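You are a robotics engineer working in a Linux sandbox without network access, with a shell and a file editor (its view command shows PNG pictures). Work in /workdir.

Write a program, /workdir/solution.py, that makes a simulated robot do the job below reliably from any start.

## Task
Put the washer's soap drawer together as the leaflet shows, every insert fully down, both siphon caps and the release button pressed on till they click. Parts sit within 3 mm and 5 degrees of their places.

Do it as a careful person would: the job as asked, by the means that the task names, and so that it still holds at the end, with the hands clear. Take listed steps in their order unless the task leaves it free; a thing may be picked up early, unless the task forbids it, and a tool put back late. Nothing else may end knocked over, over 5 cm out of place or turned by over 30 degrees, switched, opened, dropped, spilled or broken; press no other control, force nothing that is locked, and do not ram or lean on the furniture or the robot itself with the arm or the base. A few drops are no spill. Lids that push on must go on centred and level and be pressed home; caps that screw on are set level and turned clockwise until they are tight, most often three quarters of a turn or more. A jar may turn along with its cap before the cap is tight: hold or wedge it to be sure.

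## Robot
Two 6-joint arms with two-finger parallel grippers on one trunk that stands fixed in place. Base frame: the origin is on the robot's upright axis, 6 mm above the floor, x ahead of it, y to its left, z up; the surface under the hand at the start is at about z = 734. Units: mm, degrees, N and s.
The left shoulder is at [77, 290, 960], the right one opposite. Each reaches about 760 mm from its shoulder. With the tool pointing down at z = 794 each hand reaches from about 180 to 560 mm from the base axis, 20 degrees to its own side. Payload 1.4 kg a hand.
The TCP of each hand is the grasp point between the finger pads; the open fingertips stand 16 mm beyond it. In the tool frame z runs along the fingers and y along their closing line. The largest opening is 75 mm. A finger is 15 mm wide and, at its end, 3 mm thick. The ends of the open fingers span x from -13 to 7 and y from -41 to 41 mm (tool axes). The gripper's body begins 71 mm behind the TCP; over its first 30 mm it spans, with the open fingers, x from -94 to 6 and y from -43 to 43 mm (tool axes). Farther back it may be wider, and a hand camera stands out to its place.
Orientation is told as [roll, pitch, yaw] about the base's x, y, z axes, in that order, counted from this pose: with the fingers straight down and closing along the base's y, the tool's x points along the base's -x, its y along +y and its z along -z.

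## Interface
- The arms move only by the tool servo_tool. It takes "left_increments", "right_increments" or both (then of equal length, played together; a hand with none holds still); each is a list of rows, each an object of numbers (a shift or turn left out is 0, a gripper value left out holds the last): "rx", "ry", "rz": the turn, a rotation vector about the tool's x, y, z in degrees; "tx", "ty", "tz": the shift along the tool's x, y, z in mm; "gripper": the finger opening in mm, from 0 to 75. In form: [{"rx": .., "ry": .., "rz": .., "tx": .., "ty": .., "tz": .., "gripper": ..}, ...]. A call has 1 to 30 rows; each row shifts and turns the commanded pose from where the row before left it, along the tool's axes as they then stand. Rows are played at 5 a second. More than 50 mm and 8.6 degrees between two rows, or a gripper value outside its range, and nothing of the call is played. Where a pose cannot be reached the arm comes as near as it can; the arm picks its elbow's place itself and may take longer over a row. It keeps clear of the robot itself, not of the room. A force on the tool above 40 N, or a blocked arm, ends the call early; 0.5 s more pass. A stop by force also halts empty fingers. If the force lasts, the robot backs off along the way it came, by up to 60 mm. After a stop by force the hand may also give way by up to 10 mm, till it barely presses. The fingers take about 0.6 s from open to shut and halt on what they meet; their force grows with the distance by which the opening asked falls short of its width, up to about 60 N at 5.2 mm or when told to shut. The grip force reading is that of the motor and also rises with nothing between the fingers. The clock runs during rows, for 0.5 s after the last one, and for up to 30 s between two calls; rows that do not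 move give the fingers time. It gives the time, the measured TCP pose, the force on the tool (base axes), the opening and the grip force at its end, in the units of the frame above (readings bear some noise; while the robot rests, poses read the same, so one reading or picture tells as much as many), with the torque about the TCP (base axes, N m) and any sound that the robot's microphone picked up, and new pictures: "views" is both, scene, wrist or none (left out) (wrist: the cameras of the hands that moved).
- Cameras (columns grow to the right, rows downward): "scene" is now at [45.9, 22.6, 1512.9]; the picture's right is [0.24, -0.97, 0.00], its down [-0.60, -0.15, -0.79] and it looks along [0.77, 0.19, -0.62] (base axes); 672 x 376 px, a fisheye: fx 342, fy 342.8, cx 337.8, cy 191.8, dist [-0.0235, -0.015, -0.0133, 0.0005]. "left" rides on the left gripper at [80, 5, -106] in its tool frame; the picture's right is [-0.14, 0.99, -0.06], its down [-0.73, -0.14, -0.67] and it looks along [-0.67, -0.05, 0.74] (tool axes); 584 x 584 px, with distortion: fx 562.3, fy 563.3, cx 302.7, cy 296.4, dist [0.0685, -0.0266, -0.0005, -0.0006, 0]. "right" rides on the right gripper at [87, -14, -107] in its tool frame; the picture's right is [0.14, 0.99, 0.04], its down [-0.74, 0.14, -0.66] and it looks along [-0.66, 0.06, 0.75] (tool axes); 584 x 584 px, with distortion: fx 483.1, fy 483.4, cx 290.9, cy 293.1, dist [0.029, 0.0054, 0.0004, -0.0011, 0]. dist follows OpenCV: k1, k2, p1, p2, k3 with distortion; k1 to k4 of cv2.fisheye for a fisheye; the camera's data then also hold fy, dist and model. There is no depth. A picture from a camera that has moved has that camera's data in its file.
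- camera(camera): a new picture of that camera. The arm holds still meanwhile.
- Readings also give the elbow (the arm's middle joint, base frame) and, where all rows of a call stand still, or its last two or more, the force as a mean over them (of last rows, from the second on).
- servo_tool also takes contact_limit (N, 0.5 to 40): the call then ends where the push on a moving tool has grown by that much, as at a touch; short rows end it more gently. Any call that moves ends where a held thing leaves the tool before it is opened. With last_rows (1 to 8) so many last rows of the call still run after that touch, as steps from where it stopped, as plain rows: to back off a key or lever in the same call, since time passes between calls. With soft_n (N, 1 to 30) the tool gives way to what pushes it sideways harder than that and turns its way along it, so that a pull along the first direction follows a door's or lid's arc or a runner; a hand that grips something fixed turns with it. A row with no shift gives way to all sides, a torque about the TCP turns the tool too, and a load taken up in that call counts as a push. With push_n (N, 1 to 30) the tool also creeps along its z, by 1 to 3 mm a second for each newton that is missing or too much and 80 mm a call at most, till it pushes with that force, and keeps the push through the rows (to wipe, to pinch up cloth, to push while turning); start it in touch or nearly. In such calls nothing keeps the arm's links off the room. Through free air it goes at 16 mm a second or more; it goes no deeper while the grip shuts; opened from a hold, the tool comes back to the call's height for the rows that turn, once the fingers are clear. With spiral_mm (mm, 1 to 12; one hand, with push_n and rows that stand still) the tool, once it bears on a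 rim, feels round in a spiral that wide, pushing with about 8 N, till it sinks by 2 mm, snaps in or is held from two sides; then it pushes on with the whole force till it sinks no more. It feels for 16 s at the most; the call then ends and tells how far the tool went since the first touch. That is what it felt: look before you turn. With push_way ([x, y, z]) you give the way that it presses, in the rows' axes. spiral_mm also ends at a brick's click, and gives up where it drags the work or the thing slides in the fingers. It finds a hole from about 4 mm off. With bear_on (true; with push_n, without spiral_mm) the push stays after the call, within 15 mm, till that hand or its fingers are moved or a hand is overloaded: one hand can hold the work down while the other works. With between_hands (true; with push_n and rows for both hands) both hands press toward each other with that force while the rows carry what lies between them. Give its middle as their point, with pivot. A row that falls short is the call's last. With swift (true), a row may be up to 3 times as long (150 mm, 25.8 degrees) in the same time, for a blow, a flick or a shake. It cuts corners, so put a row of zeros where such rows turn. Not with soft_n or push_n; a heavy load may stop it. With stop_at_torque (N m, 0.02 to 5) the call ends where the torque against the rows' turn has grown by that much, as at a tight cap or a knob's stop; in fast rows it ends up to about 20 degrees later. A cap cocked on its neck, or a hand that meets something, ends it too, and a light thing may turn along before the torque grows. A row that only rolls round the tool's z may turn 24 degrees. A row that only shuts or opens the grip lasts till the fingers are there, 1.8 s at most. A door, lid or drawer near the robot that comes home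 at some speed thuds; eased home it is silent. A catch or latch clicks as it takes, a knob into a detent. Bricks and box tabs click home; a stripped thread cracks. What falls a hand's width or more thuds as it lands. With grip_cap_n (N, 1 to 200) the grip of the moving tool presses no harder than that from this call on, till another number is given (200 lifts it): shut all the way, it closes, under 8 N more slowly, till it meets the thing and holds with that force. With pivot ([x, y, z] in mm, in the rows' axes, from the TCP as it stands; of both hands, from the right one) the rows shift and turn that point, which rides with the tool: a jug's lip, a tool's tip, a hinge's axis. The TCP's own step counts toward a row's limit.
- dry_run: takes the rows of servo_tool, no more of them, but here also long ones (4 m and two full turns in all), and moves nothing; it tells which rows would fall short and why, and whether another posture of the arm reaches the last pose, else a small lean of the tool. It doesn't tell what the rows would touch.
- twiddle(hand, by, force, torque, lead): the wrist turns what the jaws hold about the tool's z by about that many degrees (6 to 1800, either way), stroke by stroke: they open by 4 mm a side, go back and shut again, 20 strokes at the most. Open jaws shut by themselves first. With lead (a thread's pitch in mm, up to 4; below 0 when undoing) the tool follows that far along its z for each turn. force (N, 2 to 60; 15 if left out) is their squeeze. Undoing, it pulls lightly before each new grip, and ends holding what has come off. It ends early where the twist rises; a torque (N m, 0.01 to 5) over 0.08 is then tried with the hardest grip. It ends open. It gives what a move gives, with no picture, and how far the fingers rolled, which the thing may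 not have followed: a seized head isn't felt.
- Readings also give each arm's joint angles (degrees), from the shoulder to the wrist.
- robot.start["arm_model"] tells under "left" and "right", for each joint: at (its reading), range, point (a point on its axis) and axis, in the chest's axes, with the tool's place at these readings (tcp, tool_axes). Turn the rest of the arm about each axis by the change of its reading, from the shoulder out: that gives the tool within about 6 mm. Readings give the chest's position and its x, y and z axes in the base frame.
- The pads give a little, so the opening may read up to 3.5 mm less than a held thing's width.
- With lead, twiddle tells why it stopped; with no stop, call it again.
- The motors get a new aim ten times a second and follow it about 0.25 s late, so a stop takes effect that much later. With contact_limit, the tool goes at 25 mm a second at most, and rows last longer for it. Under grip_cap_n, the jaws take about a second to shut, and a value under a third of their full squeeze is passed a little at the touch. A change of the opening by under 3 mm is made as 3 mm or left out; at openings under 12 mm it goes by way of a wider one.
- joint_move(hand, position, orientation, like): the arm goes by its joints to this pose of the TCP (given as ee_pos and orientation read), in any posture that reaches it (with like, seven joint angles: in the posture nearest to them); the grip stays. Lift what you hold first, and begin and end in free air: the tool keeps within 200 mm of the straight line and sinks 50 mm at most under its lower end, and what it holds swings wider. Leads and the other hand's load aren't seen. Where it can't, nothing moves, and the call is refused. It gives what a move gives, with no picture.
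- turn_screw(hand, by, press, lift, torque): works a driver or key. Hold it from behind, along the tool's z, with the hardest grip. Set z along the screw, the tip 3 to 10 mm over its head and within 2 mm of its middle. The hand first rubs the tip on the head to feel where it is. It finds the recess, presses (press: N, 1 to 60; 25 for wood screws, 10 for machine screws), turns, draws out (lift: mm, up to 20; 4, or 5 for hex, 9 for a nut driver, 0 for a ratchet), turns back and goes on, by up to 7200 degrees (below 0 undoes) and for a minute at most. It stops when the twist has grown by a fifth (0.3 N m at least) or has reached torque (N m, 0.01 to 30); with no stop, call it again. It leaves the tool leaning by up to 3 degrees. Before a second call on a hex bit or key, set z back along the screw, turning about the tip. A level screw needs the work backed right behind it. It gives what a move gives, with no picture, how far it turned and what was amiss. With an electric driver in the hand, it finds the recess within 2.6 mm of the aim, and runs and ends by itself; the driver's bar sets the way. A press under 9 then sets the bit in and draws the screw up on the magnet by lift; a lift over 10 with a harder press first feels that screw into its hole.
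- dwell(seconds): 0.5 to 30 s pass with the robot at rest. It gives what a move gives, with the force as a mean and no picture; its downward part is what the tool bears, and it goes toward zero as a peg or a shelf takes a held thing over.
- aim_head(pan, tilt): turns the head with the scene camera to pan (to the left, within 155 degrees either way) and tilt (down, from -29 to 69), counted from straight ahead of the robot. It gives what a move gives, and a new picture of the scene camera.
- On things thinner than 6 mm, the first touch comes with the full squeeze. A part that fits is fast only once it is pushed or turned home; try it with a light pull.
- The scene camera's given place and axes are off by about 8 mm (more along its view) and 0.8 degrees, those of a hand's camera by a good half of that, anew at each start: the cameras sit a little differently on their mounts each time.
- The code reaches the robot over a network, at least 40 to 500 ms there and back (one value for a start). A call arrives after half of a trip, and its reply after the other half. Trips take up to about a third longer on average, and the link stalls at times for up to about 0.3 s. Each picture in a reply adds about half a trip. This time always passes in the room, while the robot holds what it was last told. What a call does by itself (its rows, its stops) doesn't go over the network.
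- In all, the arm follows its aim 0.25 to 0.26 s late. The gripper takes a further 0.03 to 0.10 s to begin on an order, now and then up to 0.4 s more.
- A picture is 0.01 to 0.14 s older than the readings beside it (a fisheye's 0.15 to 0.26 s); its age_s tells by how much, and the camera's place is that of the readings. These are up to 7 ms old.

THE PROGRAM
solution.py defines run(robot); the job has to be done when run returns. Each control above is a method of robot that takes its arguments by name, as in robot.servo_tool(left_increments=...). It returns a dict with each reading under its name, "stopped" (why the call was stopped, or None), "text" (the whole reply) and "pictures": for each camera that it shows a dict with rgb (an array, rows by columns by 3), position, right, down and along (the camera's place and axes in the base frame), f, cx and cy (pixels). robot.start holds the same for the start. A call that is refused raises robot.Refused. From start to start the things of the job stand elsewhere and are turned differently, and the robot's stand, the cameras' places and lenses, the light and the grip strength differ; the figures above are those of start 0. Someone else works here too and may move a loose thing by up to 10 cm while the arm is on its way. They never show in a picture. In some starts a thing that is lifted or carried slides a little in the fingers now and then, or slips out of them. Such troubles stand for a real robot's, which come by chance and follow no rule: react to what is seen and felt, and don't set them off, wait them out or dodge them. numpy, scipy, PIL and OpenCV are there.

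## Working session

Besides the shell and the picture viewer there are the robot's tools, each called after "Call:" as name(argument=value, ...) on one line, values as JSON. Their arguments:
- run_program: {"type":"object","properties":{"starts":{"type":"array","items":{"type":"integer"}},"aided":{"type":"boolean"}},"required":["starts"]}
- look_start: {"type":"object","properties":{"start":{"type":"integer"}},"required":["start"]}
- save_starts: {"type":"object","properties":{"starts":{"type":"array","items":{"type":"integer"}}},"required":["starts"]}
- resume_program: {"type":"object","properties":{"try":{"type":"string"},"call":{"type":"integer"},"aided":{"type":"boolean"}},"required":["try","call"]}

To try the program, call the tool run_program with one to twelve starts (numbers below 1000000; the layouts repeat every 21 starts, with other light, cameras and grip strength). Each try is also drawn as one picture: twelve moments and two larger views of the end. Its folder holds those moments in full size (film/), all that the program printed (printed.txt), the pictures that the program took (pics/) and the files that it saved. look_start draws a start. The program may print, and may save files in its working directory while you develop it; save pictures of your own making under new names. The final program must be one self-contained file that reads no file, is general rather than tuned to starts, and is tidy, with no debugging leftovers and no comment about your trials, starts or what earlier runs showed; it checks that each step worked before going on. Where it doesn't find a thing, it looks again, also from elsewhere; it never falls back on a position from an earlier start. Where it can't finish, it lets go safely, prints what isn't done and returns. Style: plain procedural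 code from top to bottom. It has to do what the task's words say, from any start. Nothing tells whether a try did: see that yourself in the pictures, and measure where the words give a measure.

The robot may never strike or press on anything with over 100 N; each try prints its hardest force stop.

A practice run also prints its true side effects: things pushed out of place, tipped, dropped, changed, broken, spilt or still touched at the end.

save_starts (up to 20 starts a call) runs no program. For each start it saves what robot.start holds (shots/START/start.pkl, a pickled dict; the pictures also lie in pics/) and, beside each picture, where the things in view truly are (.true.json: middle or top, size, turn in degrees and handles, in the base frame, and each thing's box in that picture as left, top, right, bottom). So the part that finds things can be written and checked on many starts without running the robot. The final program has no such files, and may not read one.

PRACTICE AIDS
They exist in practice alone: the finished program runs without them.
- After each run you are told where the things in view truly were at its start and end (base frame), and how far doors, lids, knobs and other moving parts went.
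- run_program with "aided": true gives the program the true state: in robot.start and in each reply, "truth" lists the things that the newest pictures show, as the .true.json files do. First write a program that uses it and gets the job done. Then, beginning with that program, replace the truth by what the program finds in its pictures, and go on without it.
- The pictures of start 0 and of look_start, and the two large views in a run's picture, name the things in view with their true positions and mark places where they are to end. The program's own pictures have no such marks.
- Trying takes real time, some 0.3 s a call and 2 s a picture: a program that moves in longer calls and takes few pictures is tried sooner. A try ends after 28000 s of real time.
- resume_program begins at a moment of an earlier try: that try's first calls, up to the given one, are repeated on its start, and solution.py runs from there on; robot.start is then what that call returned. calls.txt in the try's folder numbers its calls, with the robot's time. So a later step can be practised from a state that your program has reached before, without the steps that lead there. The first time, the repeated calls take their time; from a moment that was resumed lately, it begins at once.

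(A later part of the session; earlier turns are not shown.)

```bash
cd /workdir && cat src/f_look.py
```

```text
# ---------------------------------------------------------------------------
# Looking, and learning the arms' and cameras' errors from the drawer
# ---------------------------------------------------------------------------
GAZE = unit((-0.48, 0, 0.88))


def finger_edges(gap):
    """The sharp edges of both fingers as a shape in the tool frame."""
    shape = {"boxes": np.zeros((0, 6)), "rounds": np.zeros((0, 5)), "insets": np.zeros(3)}
    lines = [(np.add(ends, (0, gap / 2, 0)) * (1, side, 1), count) for side in (1, -1) for *ends, count in (
        ((-8.1, 0, 15), (-46.6, 1.98, -30), 40), ((6, 3.23, 15), (6, 6.95, -6), 14), ((6, 0, 16), (-3, 0, 16), 6),
        ((6, 8.34, -12), (6, 20.05, -40), 20), ((6, -0.44, 15), (6, 2.79, -40), 20))]
    shape["points"] = np.vstack([np.linspace(*ends, count + 2)[1:-1] for ends, count in lines])
    shape["tangents"] = np.vstack([np.tile(unit(ends[1] - ends[0]), (count, 1)) for ends, count in lines])
    return shape


def hand_blocks(gap):
    """Eight-cornered blocks that make up the fingers and the body of a hand, in its tool frame."""
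    levels = np.r_[np.arange(16, -40, -4), -48, -68]
    backs = np.interp(-levels, (-16, 33, 48), (-7.5, -50, -95))
    thicknesses = np.interp(-levels, (-16, 6, 20, 48), (3.2, 7, 13, 27))
    slices = np.array([[(x, gap / 2 + y, z) for x in (back, 6) for y in (0, thickness)]
                       for z, back, thickness in zip(levels, backs, thicknesses)])
    finger = np.concatenate([slices[:-1], slices[1:]], 1)
    return np.vstack([finger, finger * (1, -1, 1), [[(x, y, z) for x in (-95, -12) for y in (-52, 52) for z in (-54, -95)]]])


def mask_arms(view, own=None):
    """Note where the arms hide the scene in a view."""
    cube = np.array([(x, y, z) for x in (-1, 1) for y in (-1, 1) for z in (-1, 1)])
    blocks = []
    for hand in HANDS:
        blocks += list(apply(tool_now(hand), hand_blocks(ARMS[hand]["gap"])))
        if hand != own:
            blocks += [ball[:3] + cube * ball[3] for ball in balls_at(hand, ARMS[hand]["q"]) if ball[3] > 20]
    local = apply(inv(view["pose"]), blocks)
    nearest = norm(local, axis=-1).min(1)
    hidden = np.full(view["range"].shape, FAR, np.float32)
    for index in np.argsort(-nearest):
        if local[index, :, 2].min() > 10:
            cv2.fillConvexPoly(hidden, cv2.convexHull(project(view, blocks[index]).astype(np.int32)), nearest[index])
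    view["range"] = np.minimum(view["range"], cv2.erode(hidden, np.ones((7, 7), np.uint8)))


def hand_view(robot, hand):
    view = make_view(robot.camera(camera=hand)["pictures"][hand])
    view.update(camera=hand, q=ARMS[hand]["q"], gap=ARMS[hand]["gap"], pose=tool_now(hand) @ ARMS[hand]["mount"])
    mask_arms(view, hand)
    return view


def view_joints(hand, target, azimuths, distance, elevation=58, lowest=95, avoid=None, screens=()):
    """Joint angles from which a hand's camera sees the target past the screens about as wished,
    and how far they miss the wish."""
    tools, costs = [], []
    for azimuth in range(0, 360, 15):
        askew = np.abs((azimuth - np.array(azimuths) + 180) % 360 - 180).min()
        for slope in range(26, 90, 8):
            rotation = turn(Z * azimuth) @ turn(Y * (slope - 61)) @ DOWN
            for away in distance + np.arange(0, 300, 25):
                tools.append(pose(target - rotation @ (ARMS[hand]["mount"][:3, 3] + GAZE * away), rotation))
                costs.append((askew / 25) ** 2 + ((slope - elevation) / 16) ** 2 + ((away - distance) / 70) ** 2)
    costs, eyes = np.array(costs) + posture_cost(hand, np.array(tools)), (tools @ ARMS[hand]["mount"])[:, :3, 3]
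    for shape, place in screens:
        costs += sum(6 * blocked(shape, apply(inv(place), target), apply(inv(place), eyes), grow) for grow in (0, 5))
    for index in np.argsort(costs)[:np.isfinite(costs).sum()]:
        balls = arm_balls(hand, inverse(hand, tools[index]))
        if ((balls @ (0, 0, 1, -1)).min() > WORLD["board"][2, 3] + lowest
                and (avoid is None or ball_gap(balls, avoid) > 62) and clearances(balls, obstacles_besides()).min() > 25):
            return joints_for(hand, tools[index]), costs[index]
    return None, np.inf


def look_at(robot, hand, target, azimuths, distance, elevation=58, lowest=95):
    travel(robot, hand, view_joints(hand, target, azimuths, distance, elevation, lowest)[0], WIDE_OPEN)
    return hand_view(robot, hand)


def search_about(view, shape, place, radius, roll):
    """Fit a shape whose pose is known within about the radius (mm) and the roll (degrees)."""
    view, (right, down, along) = edged(view), view["pose"][:3, :3].T
    seen = apply(place, shape["points"])
    seen = seen[in_sight(view, seen)]
    pivot = seen.mean(0) if len(seen) else place[:3, 3]
    pixel = norm(pivot - view["pose"][:3, 3]) / view["focal"][0]
    shifts, guesses = shift_grid(radius, 2.5 * pixel, right, down), [(9.0, place)]
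    for angle in np.linspace(-roll, roll, 2 * int(roll / 1.5) + 1):
        for depth in np.arange(-int(radius / 16), int(radius / 16) + 1) * 8:
            guess = nudged(place, np.r_[along * depth, along * angle], pivot)
            scores = score_shifts(view, shape, guess, shifts, 4, 300)
            guesses.append((scores.max(), shifted(guess, shifts[scores.argmax()])))
    guesses.sort(key=lambda guess: -guess[0])
    belief = trust([radius / 2] * 3 + [max(roll / 2, 0.7)] * 3)
    starts, fits = [guess for _, guess in guesses[:5]], []
    for reaches in ((7, 6, 4, 3, 2, 1.5), (10, 9, 8, 7, 6, 5, 4, 3, 2, 1.5), (8, 7, 6, 5, 4, 3, 2, 1.5)):
        fits += [fit_edges([view], shape, start, belief, reaches, shapes_besides(), place, pivot) for start in starts]
        fits.sort(key=lambda fit: -fit["score"])
        starts = [fits[0]["pose"]]
    return fits[0]


def find_station(view):
    """The drawer on its board in a view of the head: the best fit over all places and turns within reach."""
    view, shifts, guesses = edged(view), shift_grid(330, 9), []
    for yaw in range(-126, -50, 4):
        guess = pose((470, -40, 750), turn(Z * yaw))
        scores = score_shifts(view, STATION, guess, shifts, 5, 260)
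        guesses.append((scores.max(), shifted(guess, shifts[scores.argmax()])))
    guesses.sort(key=lambda guess: -guess[0])
    fits = [fit_edges([view], STATION, guess, trust([20, 20, 15, 1, 1, 5]), (5, 4, 3, 2, 2, 1.5)) for _, guess in guesses[:6]]
    return max(fits, key=lambda fit: fit["score"])


def find_leaflet(view):
    view, shifts, guesses = edged(view), shift_grid(220, 5), []
    for yaw in range(-30, 31, 3):
        guess = WORLD["board"] @ pose((80, 230, -BOARD_THICKNESS), turn(Z * yaw) @ turn(X * -LEAFLET_LEAN))
        scores = score_shifts(view, LEAFLET, guess, shifts, 4)
        guesses.append((scores.max(), shifted(guess, shifts[scores.argmax()])))
    guesses.sort(key=lambda guess: -guess[0])
    fits = [fit_edges([view], LEAFLET, guess, trust([10, 10, 0.5, 1, 4, 3])) for _, guess in guesses[:4]]
    return max(fits, key=lambda fit: fit["score"])


def fit_fingers(hand, views):
    """Find the camera's true place on the hand from the fingers in its pictures."""
    arm, shape = ARMS[hand], finger_edges(views[0]["gap"])
    views = [dict(edged(view), pose=arm["given mount"], range=np.full_like(view["range"], FAR)) for view in views]
    right, down, along = arm["given mount"][:3, :3].T
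    shifts = np.vstack([shift_grid(15, 0.6, right, down) + along * depth for depth in np.arange(-14, 15, 2)])
    scores = sum(score_shifts(view, shape, np.eye(4), shifts, 3, 70) for view in views[:2])
    fit = fit_edges(views, shape, pose(shifts[scores.argmax()]), trust(ERROR_SPREADS[12:18]), expected=np.eye(4))
    if fit["score"] > 0.5:
        arm["fingers"] = {"mount": inv(fit["pose"]) @ arm["given mount"], "pivot": fit["pivot"],
                          "weights": root_information(fit, [0.2] * 3 + [0.2] * 3)}
        arm["mount"] = arm["fingers"]["mount"]


def root_information(fit, floor):
    """Weights for the misses of a fitted pose, which is never better than the floor (mm and degrees)."""
    spread = inv(fit["information"] + 1e-4 * np.eye(6)) + np.diag(np.square(floor))
    return np.linalg.cholesky(inv((spread + spread.T) / 2)).T


def mount_with(hand, errors):
    given = ARMS[hand]["given mount"]
    return nudged(given, errors[12:18], given[:3, 3])


def calibration_misses(values, hand):
    """Weighted misses of what a hand's camera saw, for the drawer's place (four values) and the arm's errors."""
    drawer, errors = pose(values[:3], turn(Z * values[3])), values[4:]
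    mount, misses = mount_with(hand, errors), [errors / ERROR_SPREADS]
    if "fingers" in ARMS[hand]:
        seen = ARMS[hand]["fingers"]
        misses.append(seen["weights"] @ difference(mount, seen["mount"], seen["pivot"]))
    for seen in WORLD["sightings"]:
        if seen["hand"] == hand:
            place = model_tool(hand, seen["q"], errors, seen["torques"]) @ mount @ seen["drawer"]
            misses.append(seen["weights"] @ difference(place, drawer, seen["pivot"]))
    return np.concatenate(misses)


def calibrate():
    """Find the drawer's true pose and both arms' errors from all sightings so far."""
    values = np.concatenate([WORLD["station"]] + [ARMS[hand]["errors"] for hand in HANDS])
    own = {"left": np.arange(28), "right": np.r_[:4, 28:52]}
    for _ in range(2):
        information, pull = np.zeros((52, 52)), np.zeros(52)
        information[:4, :4] = np.diag(1 / np.square([12, 12, 12, 1.0]))
        pull[:4] = information[:4, :4] @ (WORLD["station by head"] - values[:4])
        for hand, some in own.items():
            misses = calibration_misses(values[some], hand)
            slopes = np.array([calibration_misses(values[some] + step, hand) - misses for step in np.eye(28) * 0.01]) / 0.01
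            information[np.ix_(some, some)] += slopes @ slopes.T
            pull[some] -= slopes @ misses
        values = values + np.linalg.solve(information, pull)
    drawer = pose(values[:3], turn(Z * values[3]))
    WORLD.update(station=values[:4], leaflet=drawer @ inv(WORLD["board"]) @ WORLD["leaflet"], board=drawer, drawer=drawer)
    for hand, some in own.items():
        errors = values[some[4:]]
        sag = errors[6:12] * weight_torques(hand, np.array([0, 50, 65, 55, 0, 0]))
        ARMS[hand].update(errors=errors, offsets=errors[:6] - sag, mount=mount_with(hand, errors))


def head_view(robot):
    """A view of the head, for which the arms must be parked, and the board's pose as it has it."""
    for pan in (-8, 15, -30):
        view = dict(make_view(robot.aim_head(pan=pan, tilt=54)["pictures"]["scene"]), camera="scene")
        mask_arms(view)
        fit = find_station(view)
        if fit["score"] > 0.35:
            return view, fit["pose"]
    raise Trouble("the drawer is not to be seen")


def azimuth_of(direction):
    return float(np.degrees(np.arctan2(direction[1], direction[0])))


def get_bearings(robot):
    """Park the arms and find the drawer and the leaflet with the head."""
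    note_readings(robot.start)
    for hand in HANDS:
        view = dict(make_view(robot.start["pictures"][hand]), gap=ARMS[hand]["gap"])
        mount = inv(read_pose(robot.start, hand)) @ view["pose"]
        ARMS[hand].update({"given mount": mount}, mount=mount, errors=np.zeros(24), offsets=np.zeros(6),
                          leads=FIRST_LEADS.copy(), held=None, mend=(np.zeros(3), np.zeros(6)))
        fit_fingers(hand, [view])
        jump(robot, hand, forward(hand, parked(hand)))
    view, board = head_view(robot)
    station = np.r_[board[:3, 3], azimuth_of(board[:3, 0])]
    WORLD.update({"station by head": station}, station=station, board=board, drawer=board)
    WORLD.update(leaflet=find_leaflet(view)["pose"], views=[dict(view, board=inv(view["pose"]) @ board)])
    calibrate()


def overview(robot):
    """Park the arms and look with the head. If the board has moved, all on it has moved along."""
    for hand in HANDS:
        travel(robot, hand, parked(hand))
    view, board = head_view(robot)
    change = np.r_[board[:3, 3], azimuth_of(board[:3, 0])] - WORLD["station by head"]
    log("overview", change)
    if norm(change[:2]) > 4 or abs(change[3]) > 1:
        move = nudged(np.eye(4), np.r_[change[:2], 0, 0, 0, change[3]], WORLD["board"][:3, 3])
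        for part in others_than(None):
            if ground_height(part["pose"][:3, 3]) > WORLD["board"][2, 3] - 1:
                part["pose"] = move @ part["pose"]
        WORLD.update({"station by head": WORLD["station by head"] + change},
                     board=move @ WORLD["board"], drawer=move @ WORLD["drawer"])
    return dict(view, pose=WORLD["board"] @ inv(board) @ view["pose"])


# Views over the whole board: hand, target in the drawer's frame, azimuth, distance, elevation.
TOUR = [("right", (10, 0), 20, 360, 55), ("right", (0, 30), 90, 300, 55), ("right", (0, 100), 50, 330, 75),
        ("right", (50, 10), -40, 270, 62), ("right", (260, 100), -20, 360, 60), ("right", (270, -60), -30, 360, 65),
        ("right", (220, 0), 100, 360, 45),
        ("left", (-30, 0), -30, 360, 55), ("left", (-60, 20), -95, 290, 62), ("left", (-210, 30), -85, 360, 50),
        ("left", (-250, 50), -10, 360, 58), ("left", (-260, 30), 75, 340, 55)]


def survey(robot):
    """Look over the board with both hands, and calibrate them on the way."""
    for hand in HANDS:
        views = []
        for _, target, azimuth, distance, elevation in (stop for stop in TOUR if stop[0] == hand):
            known = sum(seen["hand"] == hand for seen in WORLD["sightings"])
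            view = look_at(robot, hand, apply(WORLD["board"], (*target, 25)), [azimuth], distance, elevation, 95 if known else 130)
            fit = search_about(view, STATION, WORLD["board"], *((60, 9), (24, 3), (12, 1.5))[min(known, 2)])
            views.append(view)
            log("tour", hand, target, round(fit["score"], 2), fit["count"], difference(fit["pose"], WORLD["board"], fit["pivot"]))
            if fit["score"] > 0.5 and fit["count"] > 120:
                WORLD["sightings"].append({"hand": hand, "q": view["q"], "torques": weight_torques(hand, view["q"]),
                                           "drawer": inv(view["pose"]) @ fit["pose"], "pivot": fit["pivot"],
                                           "weights": root_information(fit, [0.7] * 3 + [0.15] * 3)})
                calibrate()
        if sum(seen["hand"] == hand for seen in WORLD["sightings"]) < 2:
            raise Trouble(f"the {hand} hand's camera does not find the drawer")
        fit_fingers(hand, views)
        WORLD["views"] += views
        travel(robot, hand, parked(hand))
    calibrate()
    for view in WORLD["views"]:
        hand = view["camera"]
        view["pose"] = true_tool(hand, view["q"]) @ ARMS[hand]["mount"] if hand in HANDS else WORLD["board"] @ inv(view["board"])
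```

```bash
cd /workdir && cat src/g_find.py
```

```text
# ---------------------------------------------------------------------------
# Finding the parts: roughly by their colours, exactly by their edges
# ---------------------------------------------------------------------------
# A tint is log(red / green) and log(blue / green). Each camera learns those of three surfaces at these points.
SURFACES = {"drawer": shift_grid(45, 8) * (2, 1, 0) + 40 * Z, "board": shift_grid(110, 10) * (3, 1, 0) + (0, 40, 1),
            "table": shift_grid(450, 20) * (1, 0.5, 0) + (0, -40, 1 - BOARD_THICKNESS)}
# Each colour with the surface that it is told against, its tint from there, and its spread.
COLOURS = [("blue", "drawer", (-0.6, 0.43), (0.28, 0.14)), ("green", "drawer", (-0.48, -0.68), (0.2, 0.15)),
           ("yellow", "board", (0, -0.63), (0.1, 0.29)), ("yellow", "board", (0.14, -0.3), (0.05, 0.12)),
           ("orange", "board", (0.43, -0.42), (0.1, 0.3)), ("yellow or orange", "board", (0.19, -1), (0.06, 0.3)),
           ("grey", "drawer", (0.03, -0.04), (0.07, 0.08)), ("grey", "table", (0.15, -0.02), (0.04, 0.06)),
           ("ground", "board", (0.03, 0), (0.09, 0.11)), ("ground", "board", (0.17, -0.08), (0.05, 0.12)),
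           ("ground", "table", (0.03, 0), (0.07, 0.09))]
# The merits of a fit that may show a part, and of one that clearly does.
FAINT, CLEAR = 0.33, 0.44


def tints(rgb):
    levels = np.log(rgb + np.float32(3))
    return levels[..., ::2] - levels[..., 1:2]


def learn_tints(views):
    screens = [(STATION, WORLD["board"])]
    for surface, points in SURFACES.items():
        points = apply(WORLD["board"], points)
        for camera in {view["camera"] for view in views}:
            pixels = [pick_pixels(view["rgb"], project(view, points[in_sight(view, points, screens)]))
                      for view in views if view["camera"] == camera]
            WORLD["tints"][camera, surface] = np.median(tints(np.vstack(pixels)), 0)


def has_colour(view, colour):
    if "colours" not in view:
        seen, misfits = tints(view["rgb"]), []
        for _, surface, tint, spread in COLOURS:
            off = (seen - np.float32(WORLD["tints"][view["camera"], surface] + tint)) / np.float32(spread)
            misfits.append(off[..., 0] ** 2 + off[..., 1] ** 2 + 2 * float(np.log(spread).sum()))
        view["colours"] = np.argmin(misfits, 0).astype(np.uint8)
    return np.array([colour in entry[0] for entry in COLOURS])[view["colours"]]


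def covered(view, shape, place):
    """The pixels that a shape covers, with a margin."""
    mask, points = np.zeros(view["range"].shape, np.uint8), apply(place, shape["points"])
    points = points[apply(inv(view["pose"]), points)[:, 2] > 20]
    if len(points):
        cv2.fillConvexPoly(mask, cv2.convexHull(project(view, points).astype(np.int32)), 1)
    return cv2.dilate(mask, np.ones((3, 3), np.uint8), iterations=1 if view["fisheye"] else 4) > 0


def beyond_table(view):
    """The pixels that show the room round the table."""
    top = cv2.erode(has_colour(view, "ground").astype(np.uint8), np.ones((5, 5), np.uint8))
    patches = [patch for patch in cv2.findContours(top, cv2.RETR_EXTERNAL, cv2.CHAIN_APPROX_SIMPLE)[0]
               if cv2.contourArea(patch) > 0.01 * top.size]
    return cv2.fillConvexPoly(top * 0, cv2.convexHull(np.vstack(patches)), 1) == 0 if patches else top < 0


def votes(view, part, place=None):
    """For each pixel 1 if it may show the part, -1 if it does not, and 0 if something known is in the way.
    With the part's rough pose, only what stands before it is in the way."""
    kind = KINDS[part["kind"]]
    matching, unknown = has_colour(view, kind["colour"]), view["range"] < FAR
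    if place is None:
        unknown |= covered(view, LEAFLET, WORLD["leaflet"]) | beyond_table(view)
        unknown |= covered(view, LEAFLET_FOOT, WORLD["leaflet"] @ pose(rotation=turn(X * LEAFLET_LEAN)))
    known = [(DRAWER, WORLD["drawer"], "grey")] + [(KINDS[other["kind"]]["shape"], other["pose"], KINDS[other["kind"]]["colour"])
                                                   for other in others_than(part)]
    for shape, where, colour in known:
        before = place is None or blocked(shape, apply(inv(where), view["pose"][:3, 3]),
                                          apply(inv(where) @ place, kind["shape"]["filling"])).any()
        unknown |= covered(view, shape, where) & np.where(matching, has_colour(view, colour), before)
    return cv2.GaussianBlur(np.where(unknown, 0, np.where(matching, 1, -1)).astype(np.float32), (0, 0), 1)


def singled_out(view, part, ballot):
    """A view with the votes for a part, and with only the edges next to that part's colour."""
    near = cv2.dilate(has_colour(view, KINDS[part["kind"]]["colour"]).astype(np.uint8), np.ones((9, 9), np.uint8))
    weight = (0.05 + 0.95 * cv2.GaussianBlur(near.astype(np.float32), (0, 0), 1))[..., None]
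    return dict(edged(view, weight), ballot=ballot)


def likely_spots(part, views, ballots, count):
    """Points above the ground that have the part's colour in all views, the best first."""
    shape = KINDS[part["kind"]]["shape"]
    grid = np.stack(np.meshgrid(np.arange(170, 800, 5.0), np.arange(-600, 600, 5.0), [0.0], indexing="ij"), -1)[:, :, 0]
    grid[..., 2] = ground_height(grid)
    layers = [sum(pick_pixels(ballot, project(view, grid + height * Z)) for view, ballot in zip(views, ballots))
              for height in np.arange(5, shape["size"][2], 15)]
    merit, spots = ndimage.gaussian_filter(np.square(np.maximum(layers, 0)).sum(0), norm(shape["size"]) / 25), []
    for _, place in part.get("doubtful", ()):
        merit[norm((grid - apply(place, shape["middle"]))[..., :2], axis=-1) < 0.4 * norm(shape["size"]) + 10] = 0
    for _ in range(count):
        if merit.max() > 0.01:
            spots.append(grid.reshape(-1, 3)[merit.argmax()])
            merit[norm(grid - spots[-1], axis=-1) < 0.4 * norm(shape["size"]) + 10] = 0
    return spots


def magnification(view, point):
    return view["focal"][0] / norm(view["pose"][:3, 3] - point)


def best_shift(shape, place, shifts, views, reluctance=0.0):
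    """The best agreement of edges and colour over these shifts of a pose, and the pose that has it."""
    filling, scores = apply(place, shape["filling"][:30]) + shifts[:, None], -reluctance * norm(shifts, axis=1)
    for view in views:
        blur = 2.5 * max(magnification(view, place[:3, 3]), 1.3)
        blur = view["blur"] if abs((view["blur"] or 0) - blur) < 1.5 else int(blur + 0.5)
        scores += (score_shifts(view, shape, place, shifts, blur, 70)
                   + 0.4 * pick_pixels(view["ballot"], project(view, filling)).mean(1))
    return scores.max(), shifted(place, shifts[scores.argmax()])


def colour_share(part, place, views, screens):
    """How much of a part at this pose has the part's colour, where it is in sight."""
    kind, hits = KINDS[part["kind"]], []
    points = apply(place, kind["shape"]["filling"])
    for view in views:
        hits += list(pick_pixels(has_colour(view, kind["colour"]), project(view, points[in_sight(view, points, screens)])))
    return np.sum(hits) / (len(hits) + 1)


def fit_part(part, views, place, belief, reaches=(7, 5, 3, 2, 1.5), expected=None, pivot=None):
    """An edge fit of a part, with a merit that also counts its colour; less so where it is expected, as sheen pales it."""
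    screens = screens_for(part)
    fit = fit_edges(views, KINDS[part["kind"]]["shape"], place, belief, reaches, screens, expected, pivot)
    fit["merit"] = fit["score"] * np.interp(colour_share(part, fit["pose"], views, screens), (0, 0.85),
                                            (0 if expected is None else 0.7, 1))
    return fit


def leaning_guess(shape, place, views):
    """Tip a pose about, step by step, while that improves it."""
    shifts = np.vstack([shift_grid(5, 2.5) + height * Z for height in (-5, -2.5, 0, 2.5, 5)])
    score = -np.inf
    for angle in (10, 10, 10, 5, 5, 2.5):
        for axis in (X, -X, Y, -Y, Z, -Z):
            guess = best_shift(shape, nudged(place, np.r_[0, 0, 0, angle * axis], apply(place, shape["middle"])), shifts, views)
            score, place = max((score, place), guess, key=lambda choice: choice[0])
    return place


def fit_on_ground(part, views, place, belief):
    """A fit of a part whose merit is less if it lies in the ground or in a rack, or hovers."""
    fit, shape = fit_part(part, views, place, belief), KINDS[part["kind"]]["shape"]
    on_board = inv(WORLD["board"]) @ fit["pose"]
    gap = box_distance(GROUND["boxes"], apply(on_board, shape["points"])).min()
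    buried = inside(FIXTURES, apply(on_board, shape["filling"])).mean()
    fit["merit"] *= np.interp(gap, (-6, -3, 5, 15), (0.75, 1, 1, 0.85)) * np.interp(buried, (0.15, 0.4), (1, 0.5))
    return fit


def pose_near(part, spot, views):
    """The best fit of a part that lies about this spot in any way."""
    kind = KINDS[part["kind"]]
    shape, size = kind["shape"], norm(kind["shape"]["size"])
    shifts, firsts, seconds = shift_grid(8 + size / 6, 1.5 + size / 60), [], []
    for rest in kind["rests"]:
        span = 360 // len(kind["alike"]) if abs(rest[2, 2]) > 0.9 else 360
        guesses = [best_shift(shape, resting(shape, spot, turn(Z * yaw) @ rest), shifts, views)
                   for yaw in np.arange(0, span, 15 if size < 50 else 7.5 if rest is UPRIGHT else 12)]
        guesses.sort(key=lambda guess: -guess[0])
        firsts.append(guesses[0][1])
        seconds += [guess for _, guess in guesses if norm(turn_vector(guess @ inv(firsts[-1]))) > 25][:1]
    fits = [fit_on_ground(part, views, guess, trust([5, 5, 1, 0.3, 0.3, 8])) for guess in firsts + seconds]
    best = max(fits, key=lambda fit: fit["merit"])
    for guess in firsts if best["merit"] < 0.55 else ():
        fit = fit_on_ground(part, views, leaning_guess(shape, guess, views), trust([4] * 6))
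        best = fit if fit["merit"] > best["merit"] + 0.06 else best
    return best


def right_way_round(part, place, views, evidence=0.0):
    """A part's pose with its dark mark on the side where the views show it, and how sure that is."""
    if "mark" not in KINDS[part["kind"]]:
        return place, np.inf
    mark, around, inward, shade, turn_over = KINDS[part["kind"]]["mark"]
    for sign, side in ((1, place), (-1, place @ turn_over)):
        for view in views:
            sight = apply(side, np.mean(mark, 0)) - view["pose"][:3, 3]
            facing = unit(sight) @ side[:3, :3] @ inward
            if facing * 9 * view["focal"][0] / norm(sight) > 5 and in_sight(view, apply(side, mark), screens_for(part)).all():
                exact = fit_part(part, [edged(view)], side, trust([2, 2, 2, 0.1, 0.1, 0.1]), (3, 2))["pose"]
                dark, light = (np.median(pick_pixels(view["rgb"], project(view, apply(exact, points))).mean(-1))
                               for points in (mark, around))
                log("   end", sign, facing, dark / (light + 1))
                evidence += sign * facing * np.clip((shade - dark / (light + 1)) / (0.6 - 0.6 * shade), -1.2, 2)
    return place if evidence >= 0 else place @ turn_over, abs(evidence)


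def locate(part, views):
    """Search these views for a part. Gives the best fit, or None."""
    ballots, best = [votes(view, part) for view in views], None
    for spot in likely_spots(part, views, ballots, 3 + len(views) // 6):
        near = spot + shift_grid(20, 10) + 15 * Z
        sharpness = [in_sight(view, near, screens_for(part)).mean() ** 2 * magnification(view, spot) for view in views]
        some = [index for index in np.argsort(sharpness)[::-1][:3] if sharpness[index] > 0.05]
        if some:
            fit = pose_near(part, spot, [singled_out(views[index], part, ballots[index]) for index in some])
            log("   spot", part["kind"], spot, np.array(some), fit["merit"], fit["score"])
            best = fit if best is None or fit["merit"] > best["merit"] else best
            if best["merit"] > CLEAR:
                break
    if best is None or best["merit"] < 0.2:
        return None
    best["pose"], best["sureness"] = right_way_round(part, best["pose"], views)
    return best


def is_located(part, views):
    """Whether these views show a part; if so, its pose is noted."""
    fit = locate(part, views)
    if fit and fit["merit"] > FAINT:
        part.update(pose=fit["pose"], sureness=fit["sureness"], merit=fit["merit"])
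    return part["pose"] is not None


def track(part, views, place, belief, shifts, turns=((0, 0, 0),), pivot=None):
    """Fit a part that is near this pose, by about one of the shifts and turns."""
    shape, views = KINDS[part["kind"]]["shape"], [singled_out(view, part, votes(view, part, place)) for view in views]
    pivot = apply(place, shape["middle"]) if pivot is None else pivot
    guesses = [best_shift(shape, nudged(place, np.r_[0, 0, 0, angles], pivot), shifts, views, 0.005) for angles in turns]
    guesses.sort(key=lambda guess: -guess[0])
    fits = [fit_part(part, views, guess, belief, expected=place, pivot=pivot) for _, guess in guesses[:2] + [(0, place)]]
    fit = max(fits, key=lambda choice: choice["merit"] - 0.005 * norm(difference(choice["pose"], place, pivot)[:3]))
    keep("track", part["kind"], views, fit, place, belief, shifts, turns, pivot, WORLD["parts"], WORLD["drawer"])
    return fit


def track_lying(part, views, height_doubt):
    """Fit a part that lies about where it was seen last. The flatter the view, the more a miss is put down to height."""
    tilted = np.abs(part["pose"][2, :3]).max() < 0.995 and abs(part["pose"][2, 2]) > 0.1
    sight = unit((views[-1]["pose"] - part["pose"])[:3, 3])
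    plane = turn_onto(Z, sight + max(12 * sight[2] - 4, 0.15) * Z)
    belief = trust([4, 4, height_doubt] + [3 if tilted else 0.2] * 2 + [5])
    belief[:3, :3] = plane @ belief[:3, :3] @ plane.T
    return track(part, views, part["pose"], belief, shift_grid(12, 1.2, *plane.T[:2]), np.outer((-6, 0, 6), Z))


def mend(view, place, found):
    """Mend the poses of a hand's view and of its arm, knowing the true place of a thing that the view has at found."""
    arm, tool = ARMS[view["camera"]], model_tool(view["camera"], view["q"])
    view["pose"] = place @ inv(found) @ view["pose"]
    arm["mend"] = tool[:3, 3], difference(view["pose"] @ inv(arm["mount"]), tool, tool[:3, 3])


def shapes_in_hands():
    return [(KINDS[arm["held"]["kind"]]["shape"], tool_now(hand) @ arm["held"]["in_hand"])
            for hand, arm in ARMS.items() if arm["held"]]


def registered(view):
    """A hand's view, its pose mended by what it shows of the drawer and the board."""
    pivot = at_height(view, view["centre"] * (1, 0.6), WORLD["board"][2, 3])[0]
    fit = fit_edges([edged(view)], STATION, WORLD["board"], trust([2] * 3 + [0.3] * 3), (7, 5, 3, 2, 1.5),
                    shapes_besides() + shapes_in_hands(), pivot=pivot)
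    log("  registered", fit["score"], fit["count"], difference(fit["pose"], WORLD["board"], pivot))
    if fit["score"] > 0.5 and fit["count"] > 100:
        mend(view, WORLD["board"], fit["pose"])
    return view


def best_look(robot, target, azimuths, distance, elevation, screens):
    """Look at a point with the hand that can do it best."""
    choices = {hand: view_joints(hand, target, azimuths, distance, elevation, 80, screens=screens) for hand in HANDS}
    hand = min(HANDS, key=lambda hand: choices[hand][1] + norm(tool_now(hand)[:3, 3] - target) / 600)
    travel(robot, hand, choices[hand][0], WIDE_OPEN)
    return registered(hand_view(robot, hand))


def inspect(robot, part):
    """Look closely at a part whose pose is known roughly. Tells whether it is there."""
    shape, views, enough = KINDS[part["kind"]]["shape"], [], FAINT if part.get("faint") else CLEAR
    azimuths, elevation = range(0, 360, 15), 58
    if part["pose"][2, 2] > 0.9 and shape["size"][0] < 0.2 * shape["size"][1]:
        azimuths, elevation = azimuth_of(part["pose"][:3, 0]) + np.array([-30, 0, 30, 150, 180, 210]), 50
    for _ in range(3):
        if part["sureness"] < 1 and abs(part["pose"][2, 2]) < 0.5:
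            azimuths, elevation = azimuth_of(part["pose"][:3, 2]) + np.array([0, 180]) + (0, 25, -25)[len(views)], 45
        views.append(best_look(robot, apply(part["pose"], shape["middle"]), azimuths, 170 + norm(shape["size"]) / 2,
                               elevation, screens_for(part)))
        fit = track_lying(part, views, 0.7)
        if fit["merit"] < 0.5:
            fit = max([fit, locate(part, views) or fit], key=lambda choice: choice["merit"])
        log("inspect", part["kind"], fit["merit"], difference(fit["pose"], part["pose"], fit["pivot"]))
        part["merit"] = fit["merit"]
        if fit["merit"] > FAINT:
            part["pose"], part["sureness"] = right_way_round(part, fit["pose"], views, part["sureness"] * ("sureness" not in fit))
            if part["sureness"] > 0.5 and fit["merit"] > (enough if len(views) > 1 else 0.5):
                return True
        azimuths = azimuth_of(views[-1]["pose"][:3, 2]) + np.array([-70, 70])
    return fit["merit"] > enough


def search_for(robot, part):
    """Look for a part where the head sees its colour and where it was last, then all over the board.
    If nothing is clearly the part, what is most like it will do."""
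    part.update(doubtful=[], faint=False)
    head, views = overview(robot), []
    spots = likely_spots(part, [head], [votes(head, part)], 3) + [part[key] for key in ("last",) if key in part]
    stops = [(spot, azimuth, 300, 65) for spot in spots for azimuth in (-40, 40)]
    stops += [(apply(WORLD["board"], (*target, 25)), azimuth + 15, distance + 40, elevation + 10)
              for _, target, azimuth, distance, elevation in TOUR]
    for target, azimuth, distance, elevation in stops:
        views = views[-3:] + [best_look(robot, target + 10 * Z, [azimuth], distance, elevation, screens_for(part))]
        if is_located(part, [head] + views):
            if inspect(robot, part):
                part["doubtful"] = []
                return
            part["doubtful"].append((part["merit"], part["pose"]))
            part["pose"] = None
    merit, place = max(part.pop("doubtful"), key=lambda choice: choice[0], default=(0, None))
    if merit < FAINT:
        raise Trouble(f"the {part['kind']} is not to be found")
    part.update(pose=place, sureness=0, faint=True)


def find_parts(robot):
    """Find all parts in the views of the survey, the larger of each colour first."""
    views = WORLD.pop("views")
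    learn_tints(views)
    views = [registered(view) if view["camera"] in HANDS else view for view in views]
    for kind in ("grille", "strainer", "gate", "panel", "divider", "cap", "cap", "button"):
        part = {"kind": kind, "pose": None}
        WORLD["parts"].append(part)
        if not is_located(part, views):
            search_for(robot, part)
    for part in WORLD["parts"]:
        if part["merit"] < CLEAR and not inspect(robot, part):
            part["pose"] = None
            search_for(robot, part)
```

```bash
cd /workdir && cat src/i_insert.py; cat build.py
```

```text
# ---------------------------------------------------------------------------
# Putting a held part into the drawer
# ---------------------------------------------------------------------------
def with_caps(shape, spacing):
    """The drawer's shape with the caps that are on its tubes by now."""
    done = sum(part["kind"] == "cap" for part in WORLD["parts"] if part.get("done"))
    caps = [CAP["rounds"][0] + (x, y, 0, z, z) for x, y, z in (step["seat"] for step in STEPS[:done])]
    return make_shape(shape["boxes"], list(shape["rounds"]) + caps, spacing=spacing)


def shows_drawer(view, point):
    """Whether a hand's view shows the drawer about where it should be. If so the view's pose is mended by it,
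    most exactly about the given point."""
    hidden = np.any([view["range"] < 0] + [covered(view, *held) for held in shapes_in_hands()], 0)
    bare, expected = dict(edged(view), range=view["range"] * ~hidden), WORLD["drawer"]
    station, screens = with_caps(STATION, 3.5), [(shape, place) for shape, place in shapes_besides() if shape is not CAP]
    shifts = shift_grid(9, 0.7, *view["pose"][:3, :2].T)
    scores = score_shifts(bare, station, expected, shifts, 4, 700)
    guess = shifted(expected, shifts[np.argmax(scores * (1 - 0.02 * norm(shifts, axis=1)))])
    # One rib's edges can pass for the next one's.
    starts = [expected] + [shifted(guess, along * expected[:3, 0]) for along in (0, -3.5, 3.5)]
    fits = [fit_edges([bare], station, start, trust([1] * 3 + [0.2] * 3), (7, 5, 3, 2), screens, expected, point)
            for start in starts]
    doubts = [0.35 + 0.003 * norm(difference(fit["pose"], expected, point)[:3]) for fit in fits]
    fit = fits[np.argmax([(fit["score"] - doubt) * fit["count"] for fit, doubt in zip(fits, doubts)])]
    if fit["score"] < 0.48:
        fit = max(fit, search_about(bare, station, expected, 16, 1.5), key=lambda choice: choice["score"])
    play_in_blocks = trust([0.4, 0.2, 0.1, 0.05, 0.05, 0.1], expected[:3, :3])
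    fit = fit_edges([bare], with_caps(DRAWER, 2.5), fit["pose"], play_in_blocks, (2, 1.5, 1.5), screens, pivot=point)
    log("  drawer", view["camera"], fit["score"], fit["count"], difference(fit["pose"], expected, point))
    keep("drawer", view, fit)
    if fit["score"] < 0.42 or fit["count"] < 50:
        return False
    mend(view, expected, fit["pose"])
    return True


def find_drawer_again(robot, hand):
    """Find the board with the head, and with a free hand the drawer, which can slide between its blocks."""
    overview(robot)
    view = look_at(robot, hand, apply(WORLD["drawer"], 25 * Z), [-25 * SIDE[hand]], 330, 60)
    shifts = np.vstack([shift_grid(6, 2) - WORLD["board"][:3, 0] * slide for slide in range(0, 120, 8)])
    guess = shifted(WORLD["board"], shifts[score_shifts(view, DRAWER, WORLD["board"], shifts, 5, 400).argmax()])
    fit = search_about(view, DRAWER, guess, 24, 6)
    log("drawer again", fit["score"], difference(fit["pose"], WORLD["drawer"], WORLD["drawer"][:3, 3]))
    if fit["score"] < 0.42:
        raise Trouble("the drawer is no longer between its blocks")
    step = difference(fit["pose"], WORLD["drawer"], WORLD["drawer"][:3, 3]) * (1, 1, 0, 0, 0, 1)
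    move = nudged(np.eye(4), step, WORLD["drawer"][:3, 3])
    WORLD["drawer"] = move @ WORLD["drawer"]
    for part in WORLD["parts"]:
        if part.get("done"):
            part["pose"] = move @ part["pose"]


def watch(robot, holder, point):
    """Bring the free hand to where its camera sees a point of the other from the side. Tells whether it can."""
    watcher, balls = other_hand(holder), balls_at(holder, ARMS[holder]["q"])
    balls = np.vstack([balls + (0, 0, height, 0) for height in (-50, 0, 30)])
    azimuths = azimuth_of(tool_now(holder)[:3, 1]) + np.array([-15, 15, 165, 195])
    try:
        travel(robot, watcher, view_joints(watcher, point - 45 * Z, azimuths, 250, 50, 75, balls)[0], WIDE_OPEN, False)
    except Trouble:
        return False
    return True


def views_of(robot, cameras, point):
    """Those views of these hands that show the drawer."""
    return [view for view in [hand_view(robot, camera) for camera in cameras] if shows_drawer(view, point)]


def take_aim(robot, cameras, radius):
    """See how the part in the first of these hands stands to the drawer. Tells whether the drawer is there."""
    hand = cameras[0]
    part = ARMS[hand]["held"]
    check_hold(hand)
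    views = views_of(robot, cameras, apply(tool_now(hand) @ part["in_hand"], 5 * Z))
    if views and not see_in_hand(hand, views, radius):
        raise Trouble(f"the {part['kind']} is not to be seen in the hand")
    return bool(views)


def misplacement(hand, seat):
    """Shift and turn of the held part from its seat, along the drawer's axes."""
    miss = difference(tool_now(hand) @ ARMS[hand]["held"]["in_hand"], seat, seat[:3, 3])
    return (miss.reshape(2, 3) @ WORLD["drawer"][:3, :3]).ravel()


def tool_for(hand, seat, offset):
    """The tool pose at which the held part is so far shifted and turned from its seat."""
    step = (np.reshape(offset, (2, 3)) @ WORLD["drawer"][:3, :3].T).ravel()
    return nudged(seat, step, seat[:3, 3]) @ inv(ARMS[hand]["held"]["in_hand"])


def line_up(robot, hand, step, seat):
    """Bring the held part just over the mouth of its seat. Gives the hands that see it; none if the drawer is gone."""
    part = ARMS[hand]["held"]
    entry = np.r_[step["landing"], step["mouth"] - step["seat"][2], step["tilt"]]
    come_over(robot, hand, tool_for(hand, seat, entry), OVER_DRAWER - step["mouth"])
    cameras = [hand] + [other_hand(hand)] * watch(robot, hand, apply(tool_now(hand) @ part["in_hand"], 10 * Z))
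    for radius in (7, 3):
        if not take_aim(robot, cameras, radius):
            return []
        goal, miss = tool_for(hand, seat, entry), misplacement(hand, seat) - entry
        if norm(miss[:3] - 8 * Z) > 7 or norm(miss[3:5]) > 2 or radius > 3:
            arc = point_slopes(hand, PINCH)[:3, 1]
            go_straight(robot, hand, shifted(goal, 8 * arc / arc[2]), 7)
        settle(robot, hand, goal, part["in_hand"][:3, 3], radius / 4, lowered=True)
        log("lined up", wrist_change(hand, goal, part["in_hand"][:3, 3], True)[1], misplacement(hand, seat) - entry)
    return cameras


def land(robot, hand, step, seat):
    """Lower the part by the shoulder till it bears on something. Gives that bearing, or None if the part has sunk in."""
    depth, bearing, now = step["mouth"] - step["seat"][2], 1.1, misplacement(hand, seat)
    for _ in range(9):
        before = now
        lean_on(robot, hand, bearing, -2 * Z * (now[2] < depth + 2.5))
        now = misplacement(hand, seat)
        log("  land", bearing, now - (0, 0, depth, 0, 0, 0), ARMS[hand]["force"])
        if now[2] < depth - step["sunk"]:
            return None
        if before[2] - now[2] < 1:
            if ARMS[hand]["force"][2] > 2.5 or bearing > 1.7:
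                break
            bearing += 0.35
    return bearing


def feel_in(robot, cameras, step, seat):
    """Land the part on the mouth of its seat. While it sits on the rim, see where it is, and push it the way
    it has to go, harder till it slides. Tells whether it has sunk into its seat."""
    hand, depth, guides, limit = cameras[0], step["mouth"] - step["seat"][2], list(step["guides"]), 5.0
    half_length, angular = KINDS[step["kind"]]["shape"]["size"][0] / 2, not step["snaps"]
    for looks_left in range(3 + len(guides), -1, -1):
        bearing = land(robot, hand, step, seat)
        if bearing is None or not looks_left or not take_aim(robot, cameras, 3):
            break
        start = now = misplacement(hand, seat)
        entered = angular and start[2] - np.radians(start[4]) * half_length < depth
        way = (guides[0] if entered else step["landing"]) - start[:2]
        guides = guides[1:] or guides if entered else guides
        log("  on rim", start - (0, 0, depth, 0, 0, 0))
        if norm(way) > 7 + norm(step["landing"]) * 1.3 or start[2] > depth + 7 or angular and abs(start[5]) > 2.5:
            break
        # A part that sticks is wiggled and not borne down on. No block holds the drawer against a push to its front.
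        sticks = angular and looks_left <= 3
        for count, force in enumerate(np.arange(2.5, limit, 1.2) if entered else (1.3, 1.9, 2.6, 3.4, 4.3)):
            push = WORLD["drawer"][:3, :2] @ np.maximum(unit(way) * force, (-5, -force))
            twist = np.clip(1.4 * (step["tilt"][2] - now[5]) * angular + 0.8 * (-1) ** count * sticks, -1.2, 1.2)
            lean_on(robot, hand, 0 if sticks else bearing, push - 2 * Z, twist)
            now = misplacement(hand, seat)
            log("  feel", force, now - (0, 0, depth, 0, 0, 0), ARMS[hand]["force"])
            if start[2] - now[2] > 2.5 or (now - start)[:2] @ unit(way) > norm(way) + 0.5 + force / 2:
                break
        limit += 1.2 * (entered and step["kind"] != "panel")
    return bearing is None and norm(misplacement(hand, seat)[:2]) < 4.5


def has_snapped():
    return bool(WORLD["sounds"]) and WORLD["sounds"][-1] != "pop"


def push_home(robot, hand, step, home, point):
    """Push a point of the tool down till the tool is home, harder while it does not move. Tells whether it got there.
    The push on the overhanging tab leans towards the drawer, which would tip up otherwise."""
    arm, force, height = ARMS[hand], 0.0, apply(tool_now(hand) - home, point)[2]
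    way = -Z - 0.25 * WORLD["drawer"][:3, 0] * (step["kind"] == "button")
    for _ in range(30):
        before = height
        q = joints_for(hand, shifted(home, max(height - np.clip(height, 3, 10), -4) * Z))
        if q is None:
            break
        aim = q + lead_for(hand, q - arm["q"], slow=True) + lead_for_force(hand, point, force * way)
        play(robot, hand, list(np.linspace(arm["aim"], aim, 4)[1:]) + [aim])
        height = apply(tool_now(hand) - home, point)[2]
        log("  push", force, (difference(tool_now(hand), home, apply(home, point)).reshape(2, 3) @ WORLD["drawer"][:3, :3]).ravel(), arm["force"], arm["gap"])
        if before - height < 1.5 or height < 0.5:
            force += 4
        if has_snapped() or height < -13 or force > (33 if step["snaps"] else 16 if height > 0.5 else 8):
            break
    relax(robot, hand)
    log("relaxed", apply(tool_now(hand) - home, point))
    return apply(tool_now(hand) - home, point)[2] < 4.5 or has_snapped()


def press_on(robot, hand, step, seat):
    """Press a part that was let go loose on its seat with the lowest corner of the shut fingertips."""
    top, rotation = apply(seat, KINDS[step["kind"]]["shape"]["size"] * Z), tool_now(hand)[:3, :3]
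    corner = np.array([np.clip(-60 * rotation[2, 0], -5, 5), 0, FINGERTIP])
    home = within_reach(hand, pose(top, rotation) @ pose(-corner))
    relax(robot, hand, 0)
    views_of(robot, [hand], top)
    go_straight(robot, hand, shifted(home, 8 * Z), 7)
    settle(robot, hand, home, corner)
    push_home(robot, hand, step, home, corner)
    rise(robot, hand, 50, 7)


def is_seated(robot, cameras, part, step, seat):
    """Look whether a part that was pushed home and let go sits fully down."""
    views = views_of(robot, cameras, seat[:3, 3] + 30 * Z)
    fit = track(part, views, seat, trust([0.3, 0.3, 3, 0.4, 0.4, 0.3]), np.outer(np.arange(-2, 50, 0.7), Z)) if views else None
    log("RESULT", step["name"], fit and fit["merit"], fit and difference(fit["pose"], seat, fit["pivot"]), WORLD["sounds"])
    if step["snaps"]:
        return has_snapped()
    if fit and fit["merit"] > 0.3:
        part["pose"] = fit["pose"]
    elif not inspect(robot, part):
        raise lose(part)
    miss = difference(part["pose"], seat, apply(seat, KINDS[part["kind"]]["shape"]["middle"]))
    return norm(miss[:3]) < 2.7 and angle_between(part["pose"][:3, 2], Z) < 4


def insert(robot, hand, step, target):
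    """Put the held part in its seat and let go of it."""
    part, in_drawer = ARMS[hand]["held"], inv(WORLD["drawer"]) @ target
    for _ in range(5):
        seat = WORLD["drawer"] @ in_drawer
        cameras = line_up(robot, hand, step, seat)
        WORLD["sounds"].clear()
        if not cameras:
            find_drawer_again(robot, other_hand(hand))
        elif (feel_in(robot, cameras, step, seat)
              and push_home(robot, hand, step, seat @ inv(part["in_hand"]), part["in_hand"][:3, 3])):
            let_go(robot, hand, 8)
            for _ in range(2):
                if step["snaps"] and not has_snapped():
                    press_on(robot, hand, step, seat)
            if not is_seated(robot, cameras, part, step, seat):
                raise Trouble(f"the {step['name']} is not fully down")
            part.update(pose=seat, done=True)
            return
        else:
            lift(robot, hand, OVER_DRAWER - step["seat"][2] - misplacement(hand, seat)[2])
    raise Trouble(f"the {step['name']} does not go in")


"""build.py [dev/x_name.py | dev | final]"""
import glob,sys,re
mode=sys.argv[1]
src=''.join(open(f).read() for f in sorted(glob.glob('/workdir/src/*.py'))).rstrip()+'\n'
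if mode=='final':
    src=''.join(l for l in src.splitlines(True) if not re.match(r'\s*(log|checkpoint|keep)\(',l))
else:
    src+='\n\n'+(open(mode).read() if mode!='dev' else '')+open('/workdir/dev/tail.py').read()
    if len(sys.argv)>2: src+='\nRESUME=%r\n'%open(sys.argv[2],'rb').read()
compile(src,'solution.py','exec');open('/workdir/solution.py','w').write(src);print(len(src.splitlines()),'lines')
```

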